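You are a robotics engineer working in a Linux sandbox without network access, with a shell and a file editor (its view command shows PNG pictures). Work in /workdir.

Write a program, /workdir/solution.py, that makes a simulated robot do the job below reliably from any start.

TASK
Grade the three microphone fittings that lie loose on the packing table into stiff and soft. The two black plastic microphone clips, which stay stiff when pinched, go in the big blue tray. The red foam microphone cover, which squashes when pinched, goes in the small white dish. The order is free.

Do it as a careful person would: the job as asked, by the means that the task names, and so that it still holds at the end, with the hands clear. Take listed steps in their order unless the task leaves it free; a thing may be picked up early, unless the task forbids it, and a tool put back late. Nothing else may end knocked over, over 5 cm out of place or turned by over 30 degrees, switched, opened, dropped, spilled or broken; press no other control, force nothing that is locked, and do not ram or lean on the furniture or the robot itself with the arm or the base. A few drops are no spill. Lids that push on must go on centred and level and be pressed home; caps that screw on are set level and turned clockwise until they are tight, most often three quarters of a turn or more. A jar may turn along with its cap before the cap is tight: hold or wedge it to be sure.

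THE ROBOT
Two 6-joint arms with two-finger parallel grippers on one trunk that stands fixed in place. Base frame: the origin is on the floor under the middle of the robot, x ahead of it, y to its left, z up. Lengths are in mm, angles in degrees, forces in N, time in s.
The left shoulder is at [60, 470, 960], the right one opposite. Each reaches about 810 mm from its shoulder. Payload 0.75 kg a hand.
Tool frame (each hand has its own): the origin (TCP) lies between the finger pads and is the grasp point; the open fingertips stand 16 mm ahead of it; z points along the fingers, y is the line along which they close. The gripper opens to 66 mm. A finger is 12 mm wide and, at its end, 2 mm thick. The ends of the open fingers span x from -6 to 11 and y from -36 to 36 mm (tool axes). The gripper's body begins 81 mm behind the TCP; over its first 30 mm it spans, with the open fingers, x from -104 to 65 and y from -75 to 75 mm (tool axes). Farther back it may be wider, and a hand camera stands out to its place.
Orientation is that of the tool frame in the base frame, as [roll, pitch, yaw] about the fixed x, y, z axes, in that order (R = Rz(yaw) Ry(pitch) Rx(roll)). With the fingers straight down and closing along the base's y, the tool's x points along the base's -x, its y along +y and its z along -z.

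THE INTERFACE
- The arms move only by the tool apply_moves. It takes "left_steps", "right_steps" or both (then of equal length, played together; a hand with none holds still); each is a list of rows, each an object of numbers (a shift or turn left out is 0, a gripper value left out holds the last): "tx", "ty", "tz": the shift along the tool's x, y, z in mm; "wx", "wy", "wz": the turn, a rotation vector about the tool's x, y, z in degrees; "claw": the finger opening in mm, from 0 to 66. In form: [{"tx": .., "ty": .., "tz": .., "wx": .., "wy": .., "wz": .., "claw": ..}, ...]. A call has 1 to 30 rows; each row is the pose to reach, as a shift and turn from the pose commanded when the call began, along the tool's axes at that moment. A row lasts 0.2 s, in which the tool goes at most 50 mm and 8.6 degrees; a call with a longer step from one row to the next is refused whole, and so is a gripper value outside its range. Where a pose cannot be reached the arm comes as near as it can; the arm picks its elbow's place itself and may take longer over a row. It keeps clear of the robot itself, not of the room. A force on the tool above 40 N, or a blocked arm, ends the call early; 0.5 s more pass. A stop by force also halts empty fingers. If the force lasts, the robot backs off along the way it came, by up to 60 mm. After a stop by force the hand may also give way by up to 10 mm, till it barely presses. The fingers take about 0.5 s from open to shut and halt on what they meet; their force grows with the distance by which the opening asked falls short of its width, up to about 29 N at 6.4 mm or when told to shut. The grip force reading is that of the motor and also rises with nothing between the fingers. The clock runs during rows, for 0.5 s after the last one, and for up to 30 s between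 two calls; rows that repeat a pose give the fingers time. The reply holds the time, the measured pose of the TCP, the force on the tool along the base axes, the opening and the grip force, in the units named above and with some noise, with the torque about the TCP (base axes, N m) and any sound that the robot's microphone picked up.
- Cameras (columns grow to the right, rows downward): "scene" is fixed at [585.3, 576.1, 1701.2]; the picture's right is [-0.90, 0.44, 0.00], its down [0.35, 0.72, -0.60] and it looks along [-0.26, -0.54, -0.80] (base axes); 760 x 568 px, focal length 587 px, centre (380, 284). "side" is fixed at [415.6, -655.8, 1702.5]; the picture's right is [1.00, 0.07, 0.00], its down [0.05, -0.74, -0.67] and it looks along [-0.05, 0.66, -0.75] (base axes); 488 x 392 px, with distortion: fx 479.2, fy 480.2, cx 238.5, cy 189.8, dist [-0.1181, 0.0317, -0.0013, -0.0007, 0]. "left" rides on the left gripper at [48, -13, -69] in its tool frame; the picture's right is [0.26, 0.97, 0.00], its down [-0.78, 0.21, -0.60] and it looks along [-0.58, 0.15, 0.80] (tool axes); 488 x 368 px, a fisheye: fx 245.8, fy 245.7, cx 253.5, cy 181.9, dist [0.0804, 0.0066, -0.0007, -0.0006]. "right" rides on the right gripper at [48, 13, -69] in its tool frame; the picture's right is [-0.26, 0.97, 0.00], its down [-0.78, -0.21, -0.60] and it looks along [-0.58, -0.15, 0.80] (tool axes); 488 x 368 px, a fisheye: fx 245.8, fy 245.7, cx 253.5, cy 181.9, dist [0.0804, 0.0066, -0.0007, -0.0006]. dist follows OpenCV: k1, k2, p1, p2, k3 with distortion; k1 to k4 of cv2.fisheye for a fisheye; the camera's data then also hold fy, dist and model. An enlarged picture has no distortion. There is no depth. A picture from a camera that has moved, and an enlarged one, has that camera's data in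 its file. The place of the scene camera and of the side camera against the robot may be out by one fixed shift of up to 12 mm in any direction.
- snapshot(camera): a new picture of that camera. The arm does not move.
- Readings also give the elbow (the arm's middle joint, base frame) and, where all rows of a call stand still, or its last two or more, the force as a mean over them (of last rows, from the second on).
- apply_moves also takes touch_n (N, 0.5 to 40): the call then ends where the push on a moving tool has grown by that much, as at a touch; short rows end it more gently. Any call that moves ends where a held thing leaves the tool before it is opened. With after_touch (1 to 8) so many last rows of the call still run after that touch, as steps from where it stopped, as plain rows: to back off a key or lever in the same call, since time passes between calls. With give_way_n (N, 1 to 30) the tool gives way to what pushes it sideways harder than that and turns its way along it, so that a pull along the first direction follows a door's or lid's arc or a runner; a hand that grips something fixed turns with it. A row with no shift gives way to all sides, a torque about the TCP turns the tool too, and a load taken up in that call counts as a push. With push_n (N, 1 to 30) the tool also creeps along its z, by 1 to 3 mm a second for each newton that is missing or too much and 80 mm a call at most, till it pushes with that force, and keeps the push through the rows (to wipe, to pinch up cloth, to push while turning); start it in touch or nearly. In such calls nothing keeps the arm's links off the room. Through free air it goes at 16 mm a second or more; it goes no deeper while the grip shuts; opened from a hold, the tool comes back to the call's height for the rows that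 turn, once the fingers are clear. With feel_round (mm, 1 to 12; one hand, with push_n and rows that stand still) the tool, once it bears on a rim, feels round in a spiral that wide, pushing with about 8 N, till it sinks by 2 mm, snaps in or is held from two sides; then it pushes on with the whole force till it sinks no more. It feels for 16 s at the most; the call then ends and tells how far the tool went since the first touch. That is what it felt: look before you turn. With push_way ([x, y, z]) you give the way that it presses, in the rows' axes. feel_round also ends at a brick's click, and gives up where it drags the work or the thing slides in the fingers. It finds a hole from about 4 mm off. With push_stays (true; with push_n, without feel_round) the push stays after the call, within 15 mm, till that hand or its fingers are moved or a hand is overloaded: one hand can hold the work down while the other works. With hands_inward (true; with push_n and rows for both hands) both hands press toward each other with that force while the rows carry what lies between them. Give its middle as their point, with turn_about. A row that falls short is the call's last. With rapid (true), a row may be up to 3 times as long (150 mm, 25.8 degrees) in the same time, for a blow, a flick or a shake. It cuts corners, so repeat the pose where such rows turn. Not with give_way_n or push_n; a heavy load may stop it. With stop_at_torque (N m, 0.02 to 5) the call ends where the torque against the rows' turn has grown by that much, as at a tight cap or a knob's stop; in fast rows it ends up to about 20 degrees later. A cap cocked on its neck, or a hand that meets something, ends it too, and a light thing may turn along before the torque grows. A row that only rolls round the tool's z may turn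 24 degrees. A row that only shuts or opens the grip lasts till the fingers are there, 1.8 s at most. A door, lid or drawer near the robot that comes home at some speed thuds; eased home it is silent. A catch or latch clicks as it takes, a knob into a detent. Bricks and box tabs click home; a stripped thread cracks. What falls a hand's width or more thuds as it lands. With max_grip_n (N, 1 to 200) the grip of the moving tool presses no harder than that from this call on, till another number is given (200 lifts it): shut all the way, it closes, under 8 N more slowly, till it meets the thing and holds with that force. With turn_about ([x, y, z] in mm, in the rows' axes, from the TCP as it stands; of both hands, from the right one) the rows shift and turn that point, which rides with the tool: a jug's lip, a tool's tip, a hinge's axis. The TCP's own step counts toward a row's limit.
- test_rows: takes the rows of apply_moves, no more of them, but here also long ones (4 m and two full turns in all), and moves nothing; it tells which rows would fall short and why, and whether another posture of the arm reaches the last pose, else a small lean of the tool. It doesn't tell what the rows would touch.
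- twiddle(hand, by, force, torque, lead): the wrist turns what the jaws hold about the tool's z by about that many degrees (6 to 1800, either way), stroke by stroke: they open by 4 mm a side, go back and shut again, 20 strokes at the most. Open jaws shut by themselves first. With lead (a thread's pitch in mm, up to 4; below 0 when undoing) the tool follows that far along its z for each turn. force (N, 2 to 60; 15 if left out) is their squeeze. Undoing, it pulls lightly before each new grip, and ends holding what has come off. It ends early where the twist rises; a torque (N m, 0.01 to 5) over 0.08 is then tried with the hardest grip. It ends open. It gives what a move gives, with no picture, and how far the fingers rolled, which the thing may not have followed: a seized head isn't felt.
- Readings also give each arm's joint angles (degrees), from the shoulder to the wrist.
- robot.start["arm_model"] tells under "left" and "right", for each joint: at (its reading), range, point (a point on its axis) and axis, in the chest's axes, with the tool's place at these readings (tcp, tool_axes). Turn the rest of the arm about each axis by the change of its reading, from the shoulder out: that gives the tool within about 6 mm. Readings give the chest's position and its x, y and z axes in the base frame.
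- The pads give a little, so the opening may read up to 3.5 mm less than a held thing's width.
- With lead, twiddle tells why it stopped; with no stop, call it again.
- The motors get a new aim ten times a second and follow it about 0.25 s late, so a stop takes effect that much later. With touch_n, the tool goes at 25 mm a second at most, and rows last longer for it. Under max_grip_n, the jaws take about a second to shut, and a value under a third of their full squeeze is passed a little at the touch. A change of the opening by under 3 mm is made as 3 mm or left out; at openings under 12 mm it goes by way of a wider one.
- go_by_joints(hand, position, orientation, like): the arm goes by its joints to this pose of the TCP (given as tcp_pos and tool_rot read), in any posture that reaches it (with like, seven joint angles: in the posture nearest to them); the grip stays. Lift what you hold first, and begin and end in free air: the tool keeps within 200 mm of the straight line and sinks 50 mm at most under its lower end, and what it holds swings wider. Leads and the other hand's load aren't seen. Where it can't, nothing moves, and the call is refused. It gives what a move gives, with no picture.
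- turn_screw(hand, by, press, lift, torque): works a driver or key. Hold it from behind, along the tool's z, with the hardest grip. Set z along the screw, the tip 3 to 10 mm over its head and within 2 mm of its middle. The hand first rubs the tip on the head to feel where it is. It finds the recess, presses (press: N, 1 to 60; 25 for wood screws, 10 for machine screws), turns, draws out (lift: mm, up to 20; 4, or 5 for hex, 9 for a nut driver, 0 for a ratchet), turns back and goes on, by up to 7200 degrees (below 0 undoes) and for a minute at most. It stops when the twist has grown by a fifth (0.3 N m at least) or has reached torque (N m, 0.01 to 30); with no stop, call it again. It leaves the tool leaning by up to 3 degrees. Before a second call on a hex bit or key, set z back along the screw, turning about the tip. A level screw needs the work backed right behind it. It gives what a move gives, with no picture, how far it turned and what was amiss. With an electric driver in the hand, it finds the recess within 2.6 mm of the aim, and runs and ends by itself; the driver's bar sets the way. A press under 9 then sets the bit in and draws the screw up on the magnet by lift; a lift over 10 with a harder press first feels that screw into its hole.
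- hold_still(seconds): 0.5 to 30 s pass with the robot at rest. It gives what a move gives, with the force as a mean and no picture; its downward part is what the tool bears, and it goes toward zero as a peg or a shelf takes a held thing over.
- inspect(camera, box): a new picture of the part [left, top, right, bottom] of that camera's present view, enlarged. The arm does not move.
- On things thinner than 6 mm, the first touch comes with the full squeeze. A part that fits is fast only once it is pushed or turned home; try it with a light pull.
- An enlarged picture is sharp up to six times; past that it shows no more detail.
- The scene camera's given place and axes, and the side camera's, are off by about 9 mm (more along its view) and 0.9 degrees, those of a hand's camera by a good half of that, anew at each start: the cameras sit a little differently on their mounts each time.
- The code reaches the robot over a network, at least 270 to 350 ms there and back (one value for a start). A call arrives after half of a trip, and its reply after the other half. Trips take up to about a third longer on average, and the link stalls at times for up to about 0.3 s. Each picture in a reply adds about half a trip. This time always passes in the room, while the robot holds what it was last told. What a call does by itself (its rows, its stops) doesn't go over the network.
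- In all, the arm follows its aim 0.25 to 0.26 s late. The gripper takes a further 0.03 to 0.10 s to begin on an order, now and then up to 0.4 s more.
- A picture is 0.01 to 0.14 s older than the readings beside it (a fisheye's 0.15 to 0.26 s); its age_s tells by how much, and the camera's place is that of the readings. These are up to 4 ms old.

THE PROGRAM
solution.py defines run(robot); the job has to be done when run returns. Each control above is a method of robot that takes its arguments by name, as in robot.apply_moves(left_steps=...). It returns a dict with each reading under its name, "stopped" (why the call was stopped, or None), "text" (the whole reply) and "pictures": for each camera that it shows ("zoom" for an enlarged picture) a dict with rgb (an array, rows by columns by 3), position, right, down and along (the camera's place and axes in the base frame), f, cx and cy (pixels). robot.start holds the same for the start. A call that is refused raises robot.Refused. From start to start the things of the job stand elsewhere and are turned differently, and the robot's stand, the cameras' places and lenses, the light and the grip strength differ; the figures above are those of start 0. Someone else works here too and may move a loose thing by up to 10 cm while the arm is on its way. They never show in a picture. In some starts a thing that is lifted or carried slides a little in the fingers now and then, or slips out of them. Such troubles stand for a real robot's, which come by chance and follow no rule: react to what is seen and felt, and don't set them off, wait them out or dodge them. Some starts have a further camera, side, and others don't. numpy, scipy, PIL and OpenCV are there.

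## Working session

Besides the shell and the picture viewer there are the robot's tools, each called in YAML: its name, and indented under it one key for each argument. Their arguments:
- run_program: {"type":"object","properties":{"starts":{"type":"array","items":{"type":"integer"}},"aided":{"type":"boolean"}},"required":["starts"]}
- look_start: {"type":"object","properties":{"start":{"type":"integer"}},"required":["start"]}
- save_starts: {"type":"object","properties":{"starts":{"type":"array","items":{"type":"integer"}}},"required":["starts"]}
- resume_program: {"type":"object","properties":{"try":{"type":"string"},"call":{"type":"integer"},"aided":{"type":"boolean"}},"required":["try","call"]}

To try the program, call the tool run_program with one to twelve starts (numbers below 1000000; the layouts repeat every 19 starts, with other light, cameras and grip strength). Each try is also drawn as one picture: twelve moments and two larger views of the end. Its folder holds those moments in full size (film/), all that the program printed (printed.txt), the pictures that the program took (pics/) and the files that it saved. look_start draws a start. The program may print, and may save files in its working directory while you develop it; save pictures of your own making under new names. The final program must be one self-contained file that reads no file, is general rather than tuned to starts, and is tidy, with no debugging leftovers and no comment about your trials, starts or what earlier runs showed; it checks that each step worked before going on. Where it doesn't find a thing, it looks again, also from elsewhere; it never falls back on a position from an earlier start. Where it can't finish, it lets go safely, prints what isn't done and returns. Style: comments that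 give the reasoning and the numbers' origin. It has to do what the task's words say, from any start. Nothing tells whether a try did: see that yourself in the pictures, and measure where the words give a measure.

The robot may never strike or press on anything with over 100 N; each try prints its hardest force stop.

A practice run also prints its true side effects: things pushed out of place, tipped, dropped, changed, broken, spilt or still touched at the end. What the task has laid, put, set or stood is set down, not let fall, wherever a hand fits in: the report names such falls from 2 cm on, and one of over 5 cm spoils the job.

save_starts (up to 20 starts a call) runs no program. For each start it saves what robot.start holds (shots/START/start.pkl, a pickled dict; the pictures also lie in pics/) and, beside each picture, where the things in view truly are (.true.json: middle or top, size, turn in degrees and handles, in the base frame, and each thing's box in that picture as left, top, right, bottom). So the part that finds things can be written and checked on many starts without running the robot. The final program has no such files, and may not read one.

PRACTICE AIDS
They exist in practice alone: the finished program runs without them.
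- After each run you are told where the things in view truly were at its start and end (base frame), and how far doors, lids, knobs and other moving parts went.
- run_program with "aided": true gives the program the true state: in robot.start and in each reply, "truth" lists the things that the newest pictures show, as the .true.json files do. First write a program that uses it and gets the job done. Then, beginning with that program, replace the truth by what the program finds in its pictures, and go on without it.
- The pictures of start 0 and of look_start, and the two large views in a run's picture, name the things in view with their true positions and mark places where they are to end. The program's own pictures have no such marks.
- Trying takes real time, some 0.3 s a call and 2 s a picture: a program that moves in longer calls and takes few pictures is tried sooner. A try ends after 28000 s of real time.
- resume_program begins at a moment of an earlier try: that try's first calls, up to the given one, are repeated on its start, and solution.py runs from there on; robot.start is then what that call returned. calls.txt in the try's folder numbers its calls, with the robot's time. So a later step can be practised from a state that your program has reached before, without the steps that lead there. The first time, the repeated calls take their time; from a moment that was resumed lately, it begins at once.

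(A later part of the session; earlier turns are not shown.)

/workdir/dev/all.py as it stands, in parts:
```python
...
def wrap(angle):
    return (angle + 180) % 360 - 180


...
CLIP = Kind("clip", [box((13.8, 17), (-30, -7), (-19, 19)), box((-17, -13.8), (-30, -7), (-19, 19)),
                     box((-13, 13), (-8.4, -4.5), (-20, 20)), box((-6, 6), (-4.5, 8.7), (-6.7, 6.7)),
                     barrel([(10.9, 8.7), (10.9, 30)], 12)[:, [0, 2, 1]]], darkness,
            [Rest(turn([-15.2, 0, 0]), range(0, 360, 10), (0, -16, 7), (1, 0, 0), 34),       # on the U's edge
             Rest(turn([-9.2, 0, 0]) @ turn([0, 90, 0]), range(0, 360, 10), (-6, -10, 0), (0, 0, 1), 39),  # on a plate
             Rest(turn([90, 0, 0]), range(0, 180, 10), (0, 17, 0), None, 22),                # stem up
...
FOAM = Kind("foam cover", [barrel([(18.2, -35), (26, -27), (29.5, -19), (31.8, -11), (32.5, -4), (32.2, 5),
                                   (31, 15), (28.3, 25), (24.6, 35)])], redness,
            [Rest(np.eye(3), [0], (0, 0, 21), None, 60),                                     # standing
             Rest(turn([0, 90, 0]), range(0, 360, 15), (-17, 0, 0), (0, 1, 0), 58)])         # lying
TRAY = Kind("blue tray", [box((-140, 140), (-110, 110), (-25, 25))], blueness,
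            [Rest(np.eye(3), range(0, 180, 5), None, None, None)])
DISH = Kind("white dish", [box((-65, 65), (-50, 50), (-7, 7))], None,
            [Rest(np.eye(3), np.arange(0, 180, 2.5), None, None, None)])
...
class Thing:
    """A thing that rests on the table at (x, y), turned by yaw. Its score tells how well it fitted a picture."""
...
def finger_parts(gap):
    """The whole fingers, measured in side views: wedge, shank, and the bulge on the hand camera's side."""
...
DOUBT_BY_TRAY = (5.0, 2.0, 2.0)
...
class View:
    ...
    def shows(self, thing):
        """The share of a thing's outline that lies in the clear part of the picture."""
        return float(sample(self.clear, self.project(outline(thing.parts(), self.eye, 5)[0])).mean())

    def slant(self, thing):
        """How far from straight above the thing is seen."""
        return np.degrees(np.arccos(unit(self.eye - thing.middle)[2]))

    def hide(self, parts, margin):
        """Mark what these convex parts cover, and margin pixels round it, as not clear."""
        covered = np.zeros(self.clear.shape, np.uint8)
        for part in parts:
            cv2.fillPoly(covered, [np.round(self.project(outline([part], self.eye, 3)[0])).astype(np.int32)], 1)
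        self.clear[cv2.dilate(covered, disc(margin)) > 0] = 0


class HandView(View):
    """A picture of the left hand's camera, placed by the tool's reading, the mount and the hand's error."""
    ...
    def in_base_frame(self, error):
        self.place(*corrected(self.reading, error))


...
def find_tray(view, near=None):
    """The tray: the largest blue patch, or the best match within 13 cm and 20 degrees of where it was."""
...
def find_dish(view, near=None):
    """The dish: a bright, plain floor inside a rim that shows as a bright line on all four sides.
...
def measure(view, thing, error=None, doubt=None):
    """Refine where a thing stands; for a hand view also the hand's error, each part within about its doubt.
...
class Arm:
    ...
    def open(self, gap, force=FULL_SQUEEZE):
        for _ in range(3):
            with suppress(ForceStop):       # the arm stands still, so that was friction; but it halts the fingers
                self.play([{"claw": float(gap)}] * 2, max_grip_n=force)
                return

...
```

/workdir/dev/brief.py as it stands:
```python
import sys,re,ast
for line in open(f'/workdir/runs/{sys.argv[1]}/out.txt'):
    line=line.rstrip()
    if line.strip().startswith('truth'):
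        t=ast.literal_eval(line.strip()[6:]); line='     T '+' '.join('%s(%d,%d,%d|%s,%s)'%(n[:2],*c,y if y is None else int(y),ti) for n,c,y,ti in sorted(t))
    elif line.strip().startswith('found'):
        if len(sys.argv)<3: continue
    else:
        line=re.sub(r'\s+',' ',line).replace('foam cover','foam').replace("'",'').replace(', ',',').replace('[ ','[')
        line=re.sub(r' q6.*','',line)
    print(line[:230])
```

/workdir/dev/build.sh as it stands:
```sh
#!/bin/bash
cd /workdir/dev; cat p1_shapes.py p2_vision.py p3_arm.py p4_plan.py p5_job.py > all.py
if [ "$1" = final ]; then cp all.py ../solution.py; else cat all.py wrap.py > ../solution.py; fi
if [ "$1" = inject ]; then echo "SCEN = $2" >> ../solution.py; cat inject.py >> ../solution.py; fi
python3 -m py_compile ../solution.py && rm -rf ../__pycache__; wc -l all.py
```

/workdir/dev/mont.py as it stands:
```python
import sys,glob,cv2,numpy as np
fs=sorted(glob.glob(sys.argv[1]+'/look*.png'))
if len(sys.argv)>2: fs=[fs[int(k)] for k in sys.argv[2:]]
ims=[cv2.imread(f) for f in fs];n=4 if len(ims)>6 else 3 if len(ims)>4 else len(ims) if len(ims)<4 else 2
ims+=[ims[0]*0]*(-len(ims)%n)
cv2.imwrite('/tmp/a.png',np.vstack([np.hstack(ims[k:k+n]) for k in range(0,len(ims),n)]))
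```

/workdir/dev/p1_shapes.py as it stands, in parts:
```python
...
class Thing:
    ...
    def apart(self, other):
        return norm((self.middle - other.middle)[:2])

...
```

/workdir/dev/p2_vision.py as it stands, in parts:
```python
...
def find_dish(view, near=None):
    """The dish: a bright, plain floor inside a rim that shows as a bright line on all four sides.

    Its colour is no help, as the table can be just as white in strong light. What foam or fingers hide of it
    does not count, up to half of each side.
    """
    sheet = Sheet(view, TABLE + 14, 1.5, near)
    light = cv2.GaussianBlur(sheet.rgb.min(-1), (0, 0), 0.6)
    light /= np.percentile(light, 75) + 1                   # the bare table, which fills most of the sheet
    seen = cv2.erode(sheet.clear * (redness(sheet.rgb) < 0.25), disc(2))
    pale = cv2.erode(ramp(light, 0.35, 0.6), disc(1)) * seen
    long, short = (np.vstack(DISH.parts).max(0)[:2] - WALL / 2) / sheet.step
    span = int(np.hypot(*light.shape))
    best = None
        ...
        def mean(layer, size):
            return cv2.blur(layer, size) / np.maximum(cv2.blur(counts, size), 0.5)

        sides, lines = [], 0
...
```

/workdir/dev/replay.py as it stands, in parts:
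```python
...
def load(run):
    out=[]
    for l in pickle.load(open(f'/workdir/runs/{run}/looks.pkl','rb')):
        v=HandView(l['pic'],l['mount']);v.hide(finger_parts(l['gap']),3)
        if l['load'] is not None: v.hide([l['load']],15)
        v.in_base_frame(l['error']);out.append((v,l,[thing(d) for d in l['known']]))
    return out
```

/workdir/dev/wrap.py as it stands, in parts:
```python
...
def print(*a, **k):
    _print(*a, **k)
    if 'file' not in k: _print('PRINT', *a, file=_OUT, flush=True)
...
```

```bash
cd /workdir/dev; python3 brief.py 012_start41 | cut -c1-190 | sed -n '12,125p' | grep -v "^ *T "
```

```text
== pick call 10
PRINT INJECT move foam
 grasp [479 251 926 0 0 -28] roll 0 twist -0 room 12
 glide 11 [479 251 1016 0 0 -28] D 536 miss [-2.8 1.5 11.9] 1.4deg F 19 gap 66.0
 glide 12 [479 251 1016 0 0 -28] D 536 miss [0.1 -1.3 0.7] 0.4deg F 20 gap 66.0
LOOK 3 call 13 err [7.7 -2.2 0.4] (489.3,-106.3,91,0.87,0.13) (421.7,367.9,92,0.41) [(clip,0,513.8,191.4,159,1.02),(clip,0,396.8,133.5,-128,0.86)]
PRINT Trying again,as the foam is no longer where it was.
== recover call 13
 call 14 ({claw: 66.0},{max_grip_n: 200}) gap 66.0 F 0.0 {}
 glide 15 [482 263 1085 2 4 -28] D 580 miss [1.4 -1.3 1.3] 0.2deg F 25 gap 66.0
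LOOK 4 call 16 err [7.7 -2.2 0.4] (489.3,-106.3,91,0.87,0.2) (421.7,367.9,92,0.41) [(foam,0,425.5,224.6,-1,0.96),(clip,0,515.7,191.9,160,0.97),(clip,0,399.6,131.6,-127,0.94)]
 glide 17 [440 376 993 2 6 -16] D 470 miss [0.9 -2. -14.1] 2.0deg F 18 gap 66.0
LOOK 5 call 18 err [7.7 -2.2 0.4] (489.3,-106.3,91,0.87,0.0) (424.5,361.9,85,0.39) [(foam,0,425.5,224.6,-1,0.96),(clip,0,515.7,191.9,160,0.97),(clip,0,399.6,131.6,-127,0.94)]
== pick call 18
 grasp [428 224 926 0 0 -19] roll 0 twist 15 room 12
 glide 19 [428 224 1016 0 0 -19] D 510 miss [-4.2 4.9 10.5] 1.8deg F 18 gap 66.0
 glide 20 [428 224 1016 0 0 -19] D 510 miss [0.3 -0.7 1.1] 0.4deg F 18 gap 66.0
LOOK 6 call 21 err [2.4 -2.2 0.4] (489.3,-106.3,91,0.87,0.14) (424.5,361.9,85,0.39) [(foam,0,425.3,226.1,2,0.97),(clip,0,515.6,194.0,159,1.0),(clip,0,398.9,135.2,-129,0.9)]
 grasp [428 225 926 0 0 -19] roll 0 twist 15 room 12
 glide 22 [428 225 966 0 0 -19] D 489 miss [-0.3 -2.4 3.1] 0.2deg F 7 gap 66.0
LOOK 7 call 23 err [8.8 -2.3 0.4] (489.3,-106.3,91,0.87,0.1) (424.5,361.9,85,0.39) [(foam,0,423.7,225.0,1,0.97),(clip,0,513.4,192.3,158,0.98),(clip,0,396.8,134.7,-129,0.87)]
 grasp [426 224 926 0 0 -19] roll 0 twist 15 room 12
 glide 24 [426 224 926 0 0 -19] D 471 miss [1.6 0.5 1.8] 0.4deg F 7 gap 66.0
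 call 25 ({claw: 0.0},{max_grip_n: 8.0}) gap 7.7 F 6.7 {}
PRINT The foam,60 mm wide,pinches to 8 mm: soft.
PRINT INJECT move dish
== place call 25
 release [422 419 929 0 0 -8] (foam,0,419.3,419.3,12,0.0) tilt 0 room 12
 glide 26 [427 226 953 0 0 -19] D 481 miss [-1.8 1.1 -15.6] 2.0deg F 9 gap 7.7
 glide 27 [427 226 953 0 0 -19] D 481 miss [0.1 0.7 -1.8] 0.6deg F 8 gap 7.7
 glide 28 [422 419 953 0 0 -8] D 409 miss [1.4 -2.3 3.9] 1.5deg F 15 gap 7.7
LOOK 8 call 29 err [8.8 -2.3 0.4] (489.3,-106.3,91,0.87,0.0) (419.3,419.3,85,0.0) [(clip,0,513.4,192.3,158,0.98),(clip,0,396.8,134.7,-129,0.87)]
 release [422 419 929 0 0 -8] (foam,0,419.3,419.3,12,0.0) tilt 0 room 12
== set_down call 29
 glide 30 [422 419 959 0 0 -8] D 412 miss [0.3 2.5 -1.8] 0.3deg F 11 gap 7.7
 glide 31 [422 419 925 0 0 -8] D 397 miss [2.5 -1.4 13.3] 2.0deg F 8 gap 7.7
 call 32 ({claw: 0.0},{max_grip_n: 3.0}) gap 6.4 F 8.7 {}
 glide 33 [422 419 925 0 0 -8] D 397 miss [0.9 -1.5 3.7] 0.6deg F 10 gap 7.7
 call 34 ({claw: 66.0},{max_grip_n: 200}) gap 65.8 F 0.0 {}
 glide 35 [421 418 985 0 0 -8] D 424 miss [-0.2 0.3 -16. ] 2.0deg F 9 gap 66.0
 glide 36 [421 418 985 0 0 -8] D 424 miss [-0.1 -0.1 0. ] 0.3deg F 8 gap 66.0
 call 37 ({claw: 66.0},{max_grip_n: 200}) gap 66.0 F 0.2 {}
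== check_home call 37
 glide 38 [425 431 1120 1 6 -8] D 522 miss [-5.3 -0.8 8. ] 2.0deg F 16 gap 66.0
LOOK 9 call 39 err [8.8 -2.3 0.4] (489.3,-106.3,91,0.87,0.18) (419.3,419.3,85,0.0) [(clip,0,513.4,192.3,158,0.98),(clip,0,396.8,134.7,-129,0.87)]
== pick call 39
PRINT INJECT move clip
 grasp [429 212 900 -15 -5 -72] roll 0 twist -37 room 12
 glide 40 [421 236 986 -15 -5 -72] D 445 miss [0.3 5.9 8.6] 0.7deg F 7 gap 66.0
 glide 41 [421 236 986 -15 -5 -72] D 445 miss [0.4 -1. -1.5] 0.4deg F 6 gap 66.0
LOOK 10 call 42 err [8.8 -2.3 0.4] (489.3,-106.3,91,0.87,0.79) (419.3,419.3,85,0.0) [(clip,0,396.8,134.7,-129,0.87)]
PRINT Trying again,as the clip is no longer where it was.
== recover call 42
 call 43 ({claw: 66.0},{max_grip_n: 200}) gap 66.0 F 0.1 {}
 glide 44 [431 243 1085 3 5 -33] D 556 miss [-0.1 0.7 -4.9] 0.7deg F 21 gap 66.0
LOOK 11 call 45 err [8.8 -2.3 0.4] (489.3,-106.3,91,0.87,0.4) (419.3,419.3,85,0.0) [(clip,0,401.2,134.2,-128,0.92)]
== pick call 45
 grasp [390 143 900 -10 -13 -38] roll 0 twist 7 room 12
 glide 46 [371 158 986 -10 -13 -38] D 443 miss [-0. -1.4 -10.6] 2.0deg F 17 gap 66.0
 glide 47 [371 158 986 -10 -13 -38] D 443 miss [-0.4 -0.3 0.3] 0.5deg F 17 gap 66.0
LOOK 12 call 48 err [8.8 -2.3 0.4] (489.3,-106.3,91,0.87,0.6) (419.3,419.3,85,0.0) []
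PRINT Trying again,as the clip is no longer where it was.
== recover call 48
 call 49 ({claw: 66.0},{max_grip_n: 200}) gap 66.0 F 0.0 {}
 glide 50 [382 164 1085 4 4 -45] D 565 miss [-2.4 2.6 10.9] 2.0deg F 22 gap 66.0
LOOK 13 call 51 err [8.8 -2.3 0.4] (489.3,-106.3,91,0.87,0.57) (419.3,419.3,85,0.0) []
== search call 51
 glide 52 [300 520 1130 0 0 0] D 435 miss [6.5 0.6 -5.7] 1.5deg F 9 gap 66.0
 glide 55 [400 46 1092 -14 -11 -53] D 580 miss [1.1 0.7 1.8] 1.3deg F 26 gap 66.0
LOOK 14 call 56 err [8.8 -2.3 0.4] None (419.3,419.3,85,0.0) [(clip,0,516.4,196.0,161,0.95)]
 glide 57 [380 23 1085 -18 -12 -56] D 568 miss [2.6 -4.9 -20.1] 2.2deg F 31 gap 66.0
LOOK 15 call 58 err [8.8 -2.3 0.4] None (419.3,419.3,85,0.0) [(clip,0,516.4,196.0,161,0.95)]
 glide 59 [403 58 1095 -13 -10 -52] D 581 miss [-3. -2.2 -2.7] 0.6deg F 7 gap 66.0
LOOK 16 call 60 err [8.8 -2.3 0.4] None (419.3,419.3,85,0.0) [(clip,0,516.1,196.2,161,0.96)]
 glide 61 [425 431 1092 1 6 -8] D 503 miss [0.3 4.2 3.9] 2.2deg F 4 gap 66.0
LOOK 17 call 62 err [8.8 -2.3 0.4] None (419.6,379.1,90,0.38) [(clip,0,516.1,196.2,161,0.96),(clip,0,396.4,135.6,-128,0.82)]
 glide 63 [283 120 1103 5 3 -59] D 553 miss [0.5 8.3 0.8] 1.5deg F 20 gap 66.0
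LOOK 18 call 64 err [8.8 -2.3 0.4] None (419.6,379.1,90,0.38) [(clip,0,516.1,196.2,161,0.96),(clip,0,396.4,135.6,-128,0.82)]
 glide 65 [620 496 1082 0 -20 1] D 576 miss [-0.5 -6.3 -4.1] 0.8deg F 26 gap 66.0
LOOK 19 call 66 err [8.8 -2.3 0.4] None (419.6,379.1,90,0.38) [(clip,0,516.1,196.2,161,0.96),(clip,0,396.4,135.6,-128,0.82)]
 glide 67 [376 432 1085 1 6 -9] D 462 miss [6. -0.9 -5.5] 0.5deg F 15 gap 66.0
LOOK 20 call 68 err [8.8 -2.3 0.4] None (419.6,379.1,90,0.38) [(clip,0,516.1,196.2,161,0.96),(clip,0,396.4,135.6,-128,0.82)]
 glide 69 [380 248 1085 4 5 -37] D 520 miss [-3.8 -0.5 2. ] 1.0deg F 18 gap 66.0
LOOK 21 call 70 err [8.8 -2.3 0.4] None (419.6,379.1,90,0.38) [(clip,0,516.1,196.2,161,0.96),(clip,0,396.4,135.6,-128,0.82)]
 glide 71 [363 90 1083 -2 -1 -53] D 578 miss [2. 2.3 1.8] 0.7deg F 25 gap 66.0
LOOK 22 call 72 err [8.8 -2.3 0.4] None (419.6,379.1,90,0.38) [(clip,0,519.7,198.2,161,0.98),(clip,0,404.3,135.9,-127,0.98)]
 glide 73 [336 -10 1064 -18 -10 -61] D 568 miss [-1.6 -1.1 -3.8] 0.8deg F 14 gap 66.0
LOOK 23 call 74 err [8.8 -2.3 0.4] None (419.6,379.1,90,0.38) [(clip,0,519.7,198.2,161,0.98),(clip,0,404.3,135.9,-127,0.98)]
 glide 75 [529 434 1084 0 2 -6] D 572 miss [-1.4 -4.7 -2.4] 1.6deg F 24 gap 66.0
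LOOK 24 call 76 err [8.8 -2.3 0.4] None (419.6,379.1,90,0.38) [(clip,0,519.7,198.2,161,0.98),(clip,0,404.3,135.9,-127,0.98)]
 glide 77 [513 267 1082 -2 -4 -26] D 577 miss [0.3 2.5 0.9] 0.8deg F 26 gap 66.0
```

```bash
cd /workdir/dev; python3 mont.py ../runs/012_start41 7 8 9 10 11 17; python3 brief.py 012_start41 | grep -A1 "^LOOK \(7\|8\|9\|10\) " | cut -c1-150
```

```text
LOOK 7 call 23 err [8.8 -2.3 0.4] (489.3,-106.3,91,0.87,0.1) (424.5,361.9,85,0.39) [(foam,0,423.7,225.0,1,0.97),(clip,0,513.4,192.3,158,0.98),(clip,0,
     T fo(420,220,895|None,None) mi(392,131,878|-129,15) mi(507,187,878|159,15) ou(470,-110,885|90,0) pi(420,360,867|90,0)
--
LOOK 8 call 29 err [8.8 -2.3 0.4] (489.3,-106.3,91,0.87,0.0) (419.3,419.3,85,0.0) [(clip,0,513.4,192.3,158,0.98),(clip,0,396.8,134.7,-129,0.87)]
     T fo(419,413,925|None,None) mi(392,131,878|-129,15) mi(507,187,878|159,15) pi(420,360,867|90,0)
--
LOOK 9 call 39 err [8.8 -2.3 0.4] (489.3,-106.3,91,0.87,0.18) (419.3,419.3,85,0.0) [(clip,0,513.4,192.3,158,0.98),(clip,0,396.8,134.7,-129,0.87)]
     T fo(417,429,1109|None,None) mi(392,131,878|-129,15) mi(507,187,878|159,15) pi(420,370,867|90,0)
--
LOOK 10 call 42 err [8.8 -2.3 0.4] (489.3,-106.3,91,0.87,0.79) (419.3,419.3,85,0.0) [(clip,0,396.8,134.7,-129,0.87)]
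     T fo(423,230,969|None,None) mi(392,131,878|-129,15) mi(507,187,878|159,15) ou(470,-110,885|90,0) pi(420,370,867|90,0)
```

View /tmp/a.png

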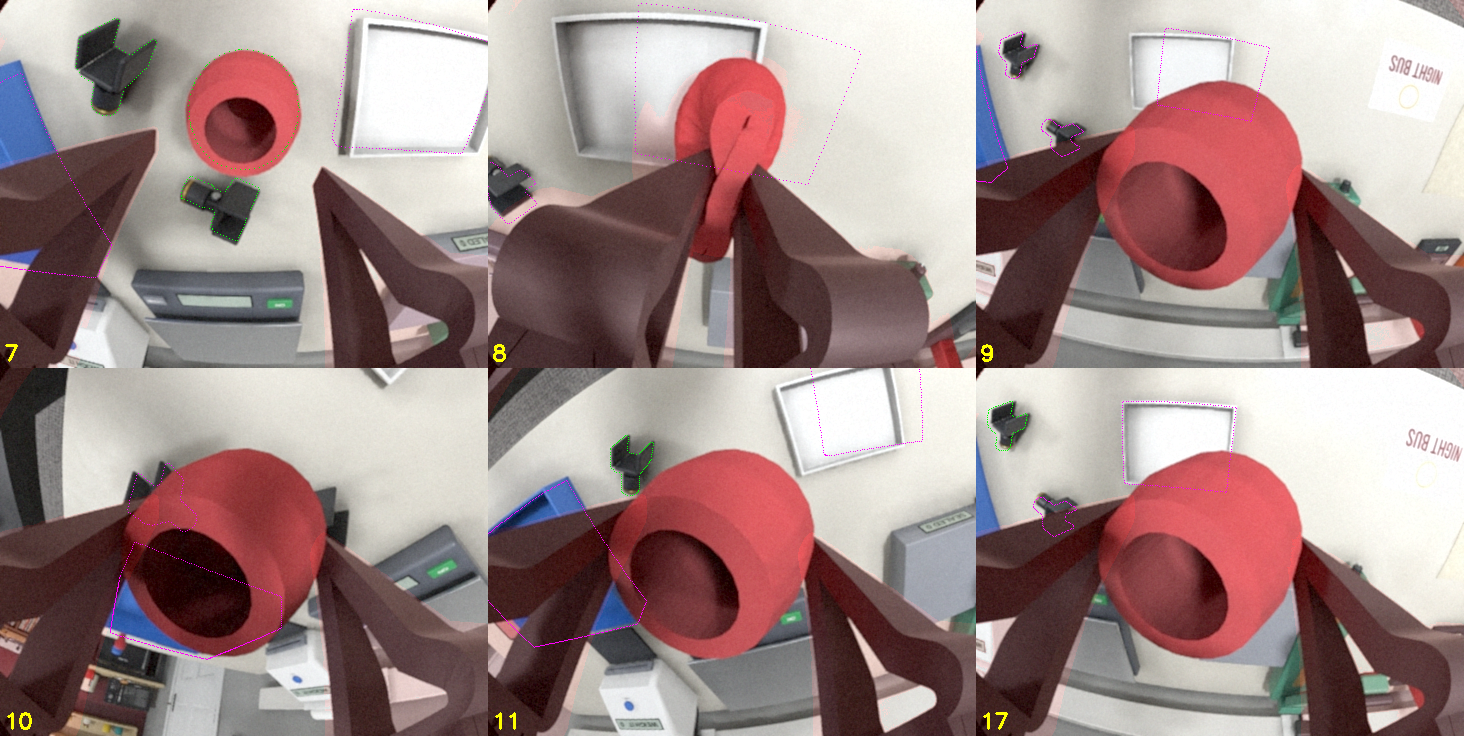

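```bash
cd /workdir/dev; python3 brief.py 012_start44 | cut -c1-170 | sed 's/(the readings.*//; s/the force on the tool.*//' | grep -v "^ *T \|^PRINT Trying again,as the left" | awk '/INJECT move tray/{f=1} f' | head -70; grep PRINT ../runs/012_start44/out.txt | cut -c1-70 | uniq -c | head -12
```

```text
PRINT INJECT move tray
== place call 58
 release [545 37 902 -18 -16 -47] (clip,0,555.4,26.0,-137,0.0) tilt 0 room 12
 glide 59 [579 169 979 -4 -24 -9] D 567 miss [0.5 0. -27.7] 2.4deg F 10 gap 32.9
 glide 60 [579 169 979 -4 -24 -9] D 567 miss [0.2 -1.3 0.1] 0.4deg F 10 gap 32.9
 glide 61 [545 37 979 -21 -20 -47] D 590 miss [-1.1 5.8 24.9] 2.1deg F 31 gap 32.9
 glide 62 [545 37 979 -21 -20 -47] D 590 miss [1.7 -2.4 1.2] 0.6deg F 35 gap 32.9
LOOK 12 call 63 err [1.8 1.2 -2.5] (514.0,-43.3,89,0.0,0.24) (475.8,361.8,90,0.69) [(foam,0,477.7,223.4,0,0.9)]
 release [545 37 902 -18 -16 -47] (clip,0,555.4,26.0,-137,0.0) tilt 0 room 12
== set_down call 63
 glide 64 [545 37 932 -18 -17 -47] D 590 miss [0.5 -3.7 15.1] 1.8deg F 19 gap 32.9
 glide 65 [545 37 932 -18 -17 -47] D 590 miss [1. -3.9 15. ] 1.8deg F 14 gap 32.9
 glide 66 [545 37 932 -18 -17 -47] D 590 miss [0.6 -3.1 14.5] 1.8deg F 19 gap 32.9
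 call 67 gap 32.9 F 30.0 STOP stopped in row 3 (left hand): 
== recover call 67
 call 68 ({claw: 0.0},{max_grip_n: 200}) gap 32.9 F 29.8 {}
== place call 68
 release [545 37 902 -18 -16 -47] (clip,0,555.4,26.0,-137,0.0) tilt 0 room 12
 glide 69 [545 34 979 -21 -20 -47] D 591 miss [-0.9 0.4 -24.5] 2.2deg F 10 gap 32.9
 glide 70 [545 34 979 -21 -20 -47] D 591 miss [0.7 -0.1 0.2] 0.2deg F 9 gap 32.9
 glide 71 [545 37 979 -21 -20 -47] D 590 miss [-0.4 -2. 3.4] 0.3deg F 41 gap 32.9
LOOK 13 call 72 err [1.8 1.2 -2.5] (514.0,-43.3,89,0.0,0.25) (475.8,361.8,90,0.69) [(foam,0,477.7,223.4,0,0.9)]
 release [545 37 902 -18 -16 -47] (clip,0,555.4,26.0,-137,0.0) tilt 0 room 12
== set_down call 72
 glide 73 [545 37 932 -18 -17 -47] D 590 miss [1.8 0.7 27.9] 2.8deg F 14 gap 32.9
 glide 74 [545 37 932 -18 -17 -47] D 590 miss [2.1 1. 14.4] 1.7deg F 25 gap 32.9
 glide 75 [545 37 932 -18 -17 -47] D 590 miss [3.5 -0.5 14.2] 1.4deg F 29 gap 32.9
 call 76 gap 32.9 F 29.5 STOP stopped in row 5 (left hand): 
== recover call 76
 call 77 ({claw: 0.0},{max_grip_n: 200}) gap 32.9 F 30.0 {}
== place call 77
 release [545 37 902 -18 -16 -47] (clip,0,555.4,26.0,-137,0.0) tilt 0 room 12
 glide 78 [550 35 979 -21 -21 -47] D 591 miss [-0.9 1.1 -17.6] 2.1deg F 12 gap 32.9
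 glide 79 [550 35 979 -21 -21 -47] D 591 miss [0.4 0.6 -5.3] 0.8deg F 11 gap 32.9
 glide 80 [545 37 979 -21 -20 -47] D 590 miss [1.4 0.3 5.2] 0.7deg F 39 gap 32.9
LOOK 14 call 81 err [1.8 1.2 -2.5] (514.0,-43.3,89,0.0,0.25) (475.8,361.8,90,0.69) [(foam,0,477.7,223.4,0,0.9)]
 release [545 37 902 -18 -16 -47] (clip,0,555.4,26.0,-137,0.0) tilt 0 room 12
== set_down call 81
 glide 82 [545 37 932 -18 -17 -47] D 590 miss [0.8 -0. 30.2] 2.9deg F 9 gap 32.9
 glide 83 [545 37 932 -18 -17 -47] D 590 miss [1.4 -0.5 14. ] 1.3deg F 16 gap 32.9
 glide 84 [545 37 932 -18 -17 -47] D 590 miss [2.3 -1.7 13.8] 1.4deg F 30 gap 32.9
 call 85 gap 32.9 F 29.6 STOP stopped in row 4 (left hand): 
== recover call 85
 call 86 ({claw: 0.0},{max_grip_n: 200}) gap 32.9 F 30.4 {}
== place call 86
 release [545 37 902 -18 -16 -47] (clip,0,555.4,26.0,-137,0.0) tilt 0 room 12
 glide 87 [548 34 979 -22 -21 -47] D 591 miss [-0.6 1.1 -26.3] 2.4deg F 14 gap 32.9
 glide 88 [548 34 979 -22 -21 -47] D 591 miss [0.7 -1.5 3.6] 0.3deg F 37 gap 32.9
 glide 89 [545 37 979 -21 -20 -47] D 590 miss [-0.6 -0.9 2.5] 0.5deg F 9 gap 32.9
LOOK 15 call 90 err [1.8 1.2 -2.5] (514.0,-43.3,89,0.0,0.24) (475.8,361.8,90,0.69) [(foam,0,477.7,223.4,0,0.9)]
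 release [545 37 902 -18 -16 -47] (clip,0,555.4,26.0,-137,0.0) tilt 0 room 12
== set_down call 90
 glide 91 [545 37 932 -18 -17 -47] D 590 miss [0.3 -0.3 27.2] 2.5deg F 14 gap 32.9
 glide 92 [545 37 932 -18 -17 -47] D 590 miss [1.9 -0.3 13.9] 1.5deg F 11 gap 32.9
 glide 93 [545 37 932 -18 -17 -47] D 590 miss [2.4 -0.6 13.6] 1.4deg F 29 gap 32.9
 call 94 gap 32.9 F 30.2 STOP stopped in row 5 (left hand): 
== recover call 94
 call 95 ({claw: 0.0},{max_grip_n: 200}) gap 32.9 F 29.7 {}
== place call 95
 release [545 37 902 -18 -16 -47] (clip,0,555.4,26.0,-137,0.0) tilt 0 room 12
 glide 96 [550 34 979 -22 -21 -47] D 591 miss [-0.9 1.3 -17.2] 2.1deg F 7 gap 32.9
 glide 97 [550 34 979 -22 -21 -47] D 591 miss [0.5 0.3 -1.3] 0.3deg F 40 gap 32.9
 glide 98 [545 37 979 -21 -20 -47] D 590 miss [0.9 0.3 0.5] 0.6deg F 24 gap 32.9
LOOK 16 call 99 err [1.8 1.2 -2.5] (514.0,-43.3,89,0.0,0.23) (475.8,361.8,90,0.69) [(foam,0,477.7,223.4,0,0.9)]
 release [545 37 902 -18 -16 -47] (clip,0,555.4,26.0,-137,0.0) tilt 0 room 12
== set_down call 99
 glide 100 [545 37 932 -18 -17 -47] D 590 miss [0.4 0.9 29.1] 2.4deg F 9 gap 32.9
 glide 101 [545 37 932 -18 -17 -47] D 590 miss [0.7 -0.6 13.4] 1.3deg F 16 gap 32.9
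 glide 102 [545 37 932 -18 -17 -47] D 590 miss [2.1 -1.5 13.3] 1.5deg F 26 gap 32.9
 call 103 gap 32.9 F 29.6 STOP stopped in row 5 (left hand): 
      1 PRINT Trying again, as the left hand was stopped in row 3 (left hand):
      1 PRINT INJECT move clip
      1 PRINT INJECT late clip
      1 PRINT Trying again, as the pinch on the clip ended at 0 mm.
      1 PRINT Trying again, as the clip is no longer where it was.
      1 PRINT The clip, 34 mm wide, pinches to 33 mm: stiff.
      1 PRINT INJECT move tray
      1 PRINT Trying again, as the left hand was stopped in row 3 (left hand):
      1 PRINT Trying again, as the left hand was stopped in row 5 (left hand):
      1 PRINT Trying again, as the left hand was stopped in row 4 (left hand):
      4 PRINT Trying again, as the left hand was stopped in row 5 (left hand):
      2 PRINT Trying again, as the left hand was stopped in row 6 (left hand):
```

```bash
cd /workdir/dev; cat replay.py; cat > dbg5.py <<'EOF'
import pickle,sys
exec(open('all.py').read())
K={k.name:k for k in (CLIP,FOAM,TRAY,DISH)}
def mk(d): return d and Thing(K[d[0]],K[d[0]].rests[d[1]],*d[2:5])
def d(t): return t and (round(t.middle[0]),round(t.middle[1]),round(wrap(t.yaw)),round(float(t.score),2))
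def hv(L):
    v=HandView(L['pic'],L['mount']); v.hide(finger_parts(L['gap']),3)
    if L['load'] is not None: v.hide([L['load']],15)
    v.in_base_frame(L['error']); return v
if __name__=='__main__':
  for a in sys.argv[1:]:
    run,k=a.split(':'); L=pickle.load(open(f'../runs/{run}/looks.pkl','rb'))[int(k)]; v=hv(L)
    tray,dish=mk(L['known'][0]),mk(L['known'][1])
    print(a,'old',d(tray),d(dish),[(t['name'][:4],t['centre'][:2]) for t in L['truth'] if 'centre' in t and ('tray' in t['name'] or 'dish' in t['name'])])
    g=find_tray(v,tray); print('  find_tray',d(g))
    for x in filter(None,(tray,g)):
        t,e=measure(v,x,L['error'],DOUBT_BY_TRAY); print('   measure',d(t),np.round(e,1),round(v.shows(t),2))
    v.in_base_frame(L['error'])
    g=find_dish(v,dish); print('  find_dish',d(g),g and (round(v.shows(g),2),round(v.slant(g))), 'old shows',dish and round(v.shows(dish),2))
EOF
python3 dbg5.py 012_start41:8 012_start44:12 012_start44:13; for s in 45 49; do python3 brief.py 012_start$s | grep -A12 "INJECT move \(dish\|tray\)" | grep "INJ\|LOOK" | cut -c1-100; done; python3 mont.py ../runs/012_start44 12 13
```

```text
import pickle,json,glob,sys,time
exec(open('/workdir/dev/all.py').read())
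KINDS={k.name:k for k in (CLIP,FOAM,TRAY,DISH)}
def thing(d): return d and Thing(KINDS[d[0]],KINDS[d[0]].rests[d[1]],d[2],d[3],d[4],d[5])
def D(t): return t and (round(t.middle[0],1).item(),round(t.middle[1],1).item(),round(float(wrap(t.yaw)),1),round(float(t.score),2))
def load(run):
    out=[]
    for l in pickle.load(open(f'/workdir/runs/{run}/looks.pkl','rb')):
        v=HandView(l['pic'],l['mount']);v.hide(finger_parts(l['gap']),3)
        if l['load'] is not None: v.hide([l['load']],15)
        v.in_base_frame(l['error']);out.append((v,l,[thing(d) for d in l['known']]))
    return out
012_start41:8 old (489, -106, 91, 0.0) (419, 419, 85, 0.0) [('pick', [420.0, 360.0])]
  find_tray None
   measure (489, -106, 91, 0.0) [ 8.8 -2.3  0.4] 0.0
  find_dish (419, 361, 92, 0.24) (0.65, 26) old shows 0.61
012_start44:12 old (514, -43, 89, 0.0) (476, 362, 90, 0.0) [('outg', [519.0, -106.0]), ('pick', [470.0, 360.0])]
  find_tray None
   measure (513, -53, 85, 0.29) [-1.   3.3 -2.7] 0.22
  find_dish None None old shows 0.0
012_start44:13 old (514, -43, 89, 0.0) (476, 362, 90, 0.0) [('outg', [519.0, -106.0]), ('pick', [470.0, 360.0])]
  find_tray (550, -99, 89, 0.32)
   measure (513, -54, 85, 0.33) [-1.2  3.4 -2.7] 0.24
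   measure (525, -104, 90, 1.0) [ 3.3  0.5 -2.1] 0.12
  find_dish None None old shows 0.0
PRINT INJECT move dish
LOOK 7 call 28 err [2.5 -0.4 3.6] (511.8,-172.6,88,1.0,0.0) (471.9,388.3,88,0.0) [(clip,0,595.0,96.7
PRINT INJECT move tray
LOOK 23 call 114 err [3.7 -0.4 3.6] (460.7,-206.9,88,0.0,0.28) (468.0,311.4,88,0.41) [(foam,1,469.9,
PRINT INJECT move dish
LOOK 9 call 30 err [3.3 2.5 -0.8] (524.3,-160.6,92,1.0,0.22) (487.9,258.0,92,0.0) [(clip,0,584.8,43.
PRINT INJECT move tray
LOOK 17 call 75 err [0.5 2.5 -0.2] (469.6,-94.3,92,0.0,0.21) (474.9,306.5,90,0.59) [(foam,1,495.6,27
```

View /tmp/a.png

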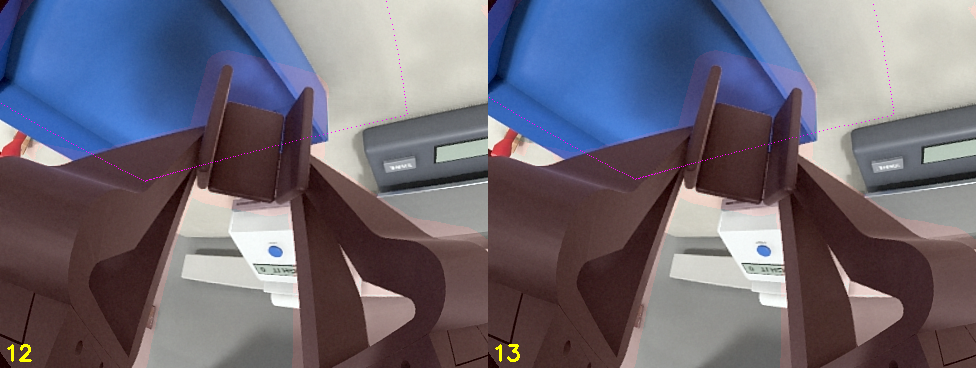

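```bash
cd /workdir/dev; cat > dbg6.py <<'EOF'
import glob,os
from multiprocessing import Pool
exec(open('replay.py').read())
def one(run):
    o=[];n=0
    for k,(v,l,kn) in enumerate(load(run)):
        if l['load'] is None: continue
        tray,dish=kn[:2]
        if len(l['load'])>100:
            g=find_dish(v,dish); o.append('D%d:%s'%(k,g and '%.0fmm/%.2f/%.0fdeg/%.2f'%(g.apart(dish),g.score,v.slant(g),v.shows(g))))
        else:
            n+=1
            if n>3: continue
            t,e=measure(v,tray,l['error'],DOUBT_BY_TRAY); o.append('T%d:%.0fmm/%.2f/%.2f'%(k,t.apart(tray),t.score,v.shows(t)))
    return run+' '+' '.join(o)
runs=sorted(os.path.basename(os.path.dirname(p)) for p in glob.glob('../runs/0*/looks.pkl') if p[8:11]>='009')
for r in Pool(4).map(one,runs): print(r)
EOF
nproc; python3 dbg6.py
```

```text
2
009_start11 D6:None T10:9mm/1.00/0.42 T14:2mm/1.00/0.50
009_start16 D5:None T12:5mm/1.00/0.34 T16:4mm/1.00/0.55
009_start22 D5:None T9:4mm/1.00/0.34 T13:4mm/1.00/0.53
009_start24 D6:None T10:7mm/1.00/0.43 T14:5mm/1.00/0.46
009_start29 D6:None T10:19mm/0.99/0.35 T11:9mm/0.93/0.44 T15:9mm/1.00/0.50
009_start34 D5:None T9:21mm/1.00/0.34 T13:4mm/1.00/0.47
010_start102 D5:None T13:11mm/1.00/0.37 T14:12mm/0.92/0.38 T15:7mm/0.95/0.43
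010_start121 D6:None T10:14mm/0.40/0.23 T14:11mm/0.92/0.42
010_start144 D5:None T9:7mm/0.97/0.38 T13:5mm/0.94/0.46
010_start167 D5:None T9:24mm/1.00/0.36 T10:1mm/1.00/0.37 T14:6mm/1.00/0.51
010_start180 D6:None T11:4mm/0.95/0.47 T15:5mm/0.94/0.50
010_start203 D6:None T10:10mm/0.91/0.34 T14:6mm/1.00/0.43
010_start215 D6:None T10:4mm/0.93/0.39 T14:4mm/0.94/0.44
010_start239 D5:None T9:9mm/0.93/0.39 T13:2mm/1.00/0.52
011_start40 D11:None T21:5mm/1.00/0.28 T25:6mm/0.97/0.51
011_start43 D11:None T22:9mm/1.00/0.33 T26:12mm/0.91/0.28
011_start47 D10:None
011_start52 D10:None T21:5mm/0.95/0.30 T25:1mm/1.00/0.51
012_start41 D8:58mm/0.24/26deg/0.65
012_start44 T12:10mm/0.29/0.22 T13:11mm/0.33/0.24 T14:10mm/0.32/0.23 D36:None D48:None
012_start45 D7:None D12:None T23:11mm/0.28/0.28 T27:6mm/1.00/0.30
012_start49 D9:53mm/0.27/17deg/0.35 T17:0mm/0.00/0.24 T18:3mm/0.07/0.23 T19:0mm/0.00/0.25
```

```bash
cd /workdir/dev; python3 - <<'EOF'
import cv2,numpy as np
ims=[cv2.imread(f'../runs/{r}/look{k:02d}.png') for r,k in [('010_start102',5),('010_start121',6),('010_start180',6),('009_start22',5),('010_start121',10),('012_start45',7)]]
cv2.imwrite('/tmp/a.png',np.vstack([np.hstack(ims[:3]),np.hstack(ims[3:])]))
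EOF
```

```text
(no output)
```

View /tmp/a.png

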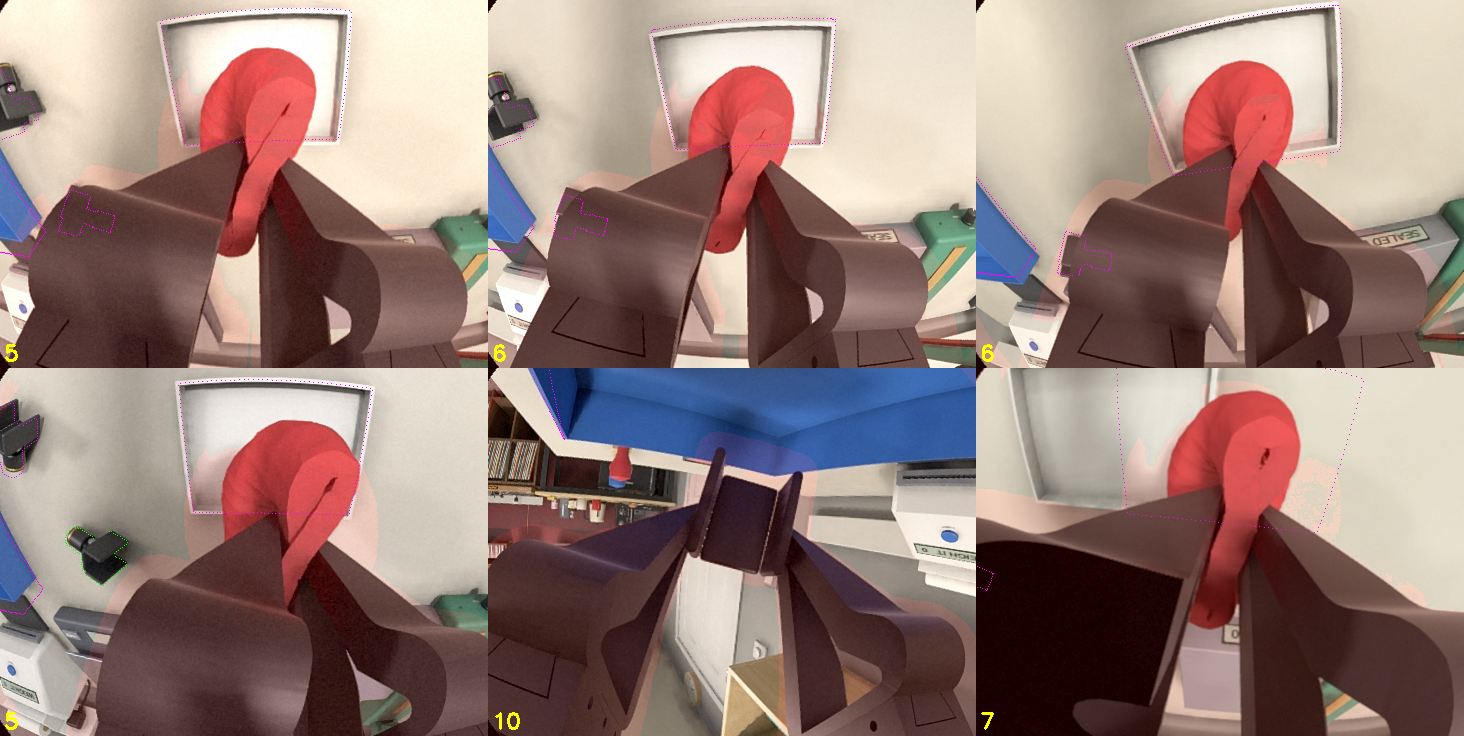

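```bash
cd /workdir/dev; cat evaldish.py; python3 - <<'EOF'
s=open('p2_vision.py').read()
s=s.replace('''    Its colour is no help, as the table can be just as white in strong light. What foam or fingers hide of it
    does not count, up to half of each side.
''','''    Its colour is no help, as the table can be just as white in strong light. What foam or fingers hide of it
    does not count, up to half of each side; beyond that it counts as a faint line.
''')
s=s.replace('''            return cv2.blur(layer, size) / np.maximum(cv2.blur(counts, size), 0.5)
''','''            share = cv2.blur(counts, size)
            return (cv2.blur(layer, size) + 0.15 * np.maximum(0.5 - share, 0)) / np.maximum(share, 0.5)
''')
open('p2_vision.py','w').write(s)
EOF
./build.sh; cat > dbg6.py <<'EOF'
import glob,os
from multiprocessing import Pool
exec(open('replay.py').read())
def one(run):
    o=[];n=0
    for k,(v,l,kn) in enumerate(load(run)):
        if l['load'] is None: continue
        tray,dish=kn[:2]
        if len(l['load'])>100:
            g=find_dish(v,dish); o.append('D%d:%s'%(k,g and '%.0fmm/%.2f/%.0fdeg/%.2f'%(g.apart(dish),g.score,v.slant(g),v.shows(g))))
    return run+' '+' '.join(o)
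runs=sorted(os.path.basename(os.path.dirname(p)) for p in glob.glob('../runs/0*/looks.pkl') if p[8:11]>='008')
for r in Pool(2).map(one,runs): print(r)
EOF
python3 dbg6.py
```

```text
exec(open('/workdir/dev/replay.py').read())
import os,multiprocessing as mp
cv2.setNumThreads(1)
pats=[a for a in sys.argv[1:] if a[0]=='0'] or ['00[789]','0[1-9]']
runs=sorted({os.path.basename(os.path.dirname(f)) for p in pats for f in glob.glob(f'/workdir/runs/{p}*/looks.pkl')})
def one(run):
    out=[];L=load(run)
    tr=[t for v,l,k in L for t in l['truth'] or [] if t['name'].startswith('pick') and 'centre' in t]
    if not tr: return []
    th=Thing(DISH,DISH.rests[0],*tr[0]['centre'][:2],tr[0]['yaw'])
    for k,(v,l,known) in enumerate(L):
        d=find_dish(v,None)
        if d and d.apart(th)<45: out.append(('ok',run,k,round(d.score,2),round(v.shows(d),2),round(v.slant(d)),(d.middle-th.middle)[:2].round(),d.yaw,l['load'] is not None))
        elif d: out.append(('false',run,k,round(d.score,2),round(v.shows(d),2),round(v.slant(d)),D(d)))
        elif v.shows(th)>.5 and v.slant(th)<45: out.append(('miss',run,k,round(v.shows(th),2),round(v.slant(th)),l['load'] is not None))
    return out
R=sum(mp.Pool(2).map(one,runs,1),[])
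for r in sorted(R,key=lambda r:(r[0],r[5])): print(*r)
1203 all.py
008_start0 D5:None
008_start1 D7:None
008_start11 D5:4mm/0.23/13deg/0.56
008_start16 D4:6mm/0.21/16deg/0.65
008_start4 D5:None
008_start9 D5:None
009_start11 D6:None
009_start16 D5:3mm/0.20/15deg/0.65
009_start22 D5:None
009_start24 D6:9mm/0.29/15deg/0.54
009_start29 D6:3mm/0.25/15deg/0.61
009_start34 D5:None
010_start102 D5:None
010_start121 D6:None
010_start144 D5:None
010_start167 D5:None
010_start180 D6:3mm/0.24/17deg/0.64
010_start203 D6:None
010_start215 D6:2mm/0.23/16deg/0.64
010_start239 D5:None
011_start40 D11:None
011_start43 D11:None
011_start47 D10:None
011_start52 D10:None
012_start41 D8:58mm/0.29/26deg/0.65
012_start44 D36:None D48:None
012_start45 D7:76mm/0.26/29deg/0.25 D12:127mm/0.23/42deg/0.11
012_start49 D9:52mm/0.38/17deg/0.33
```

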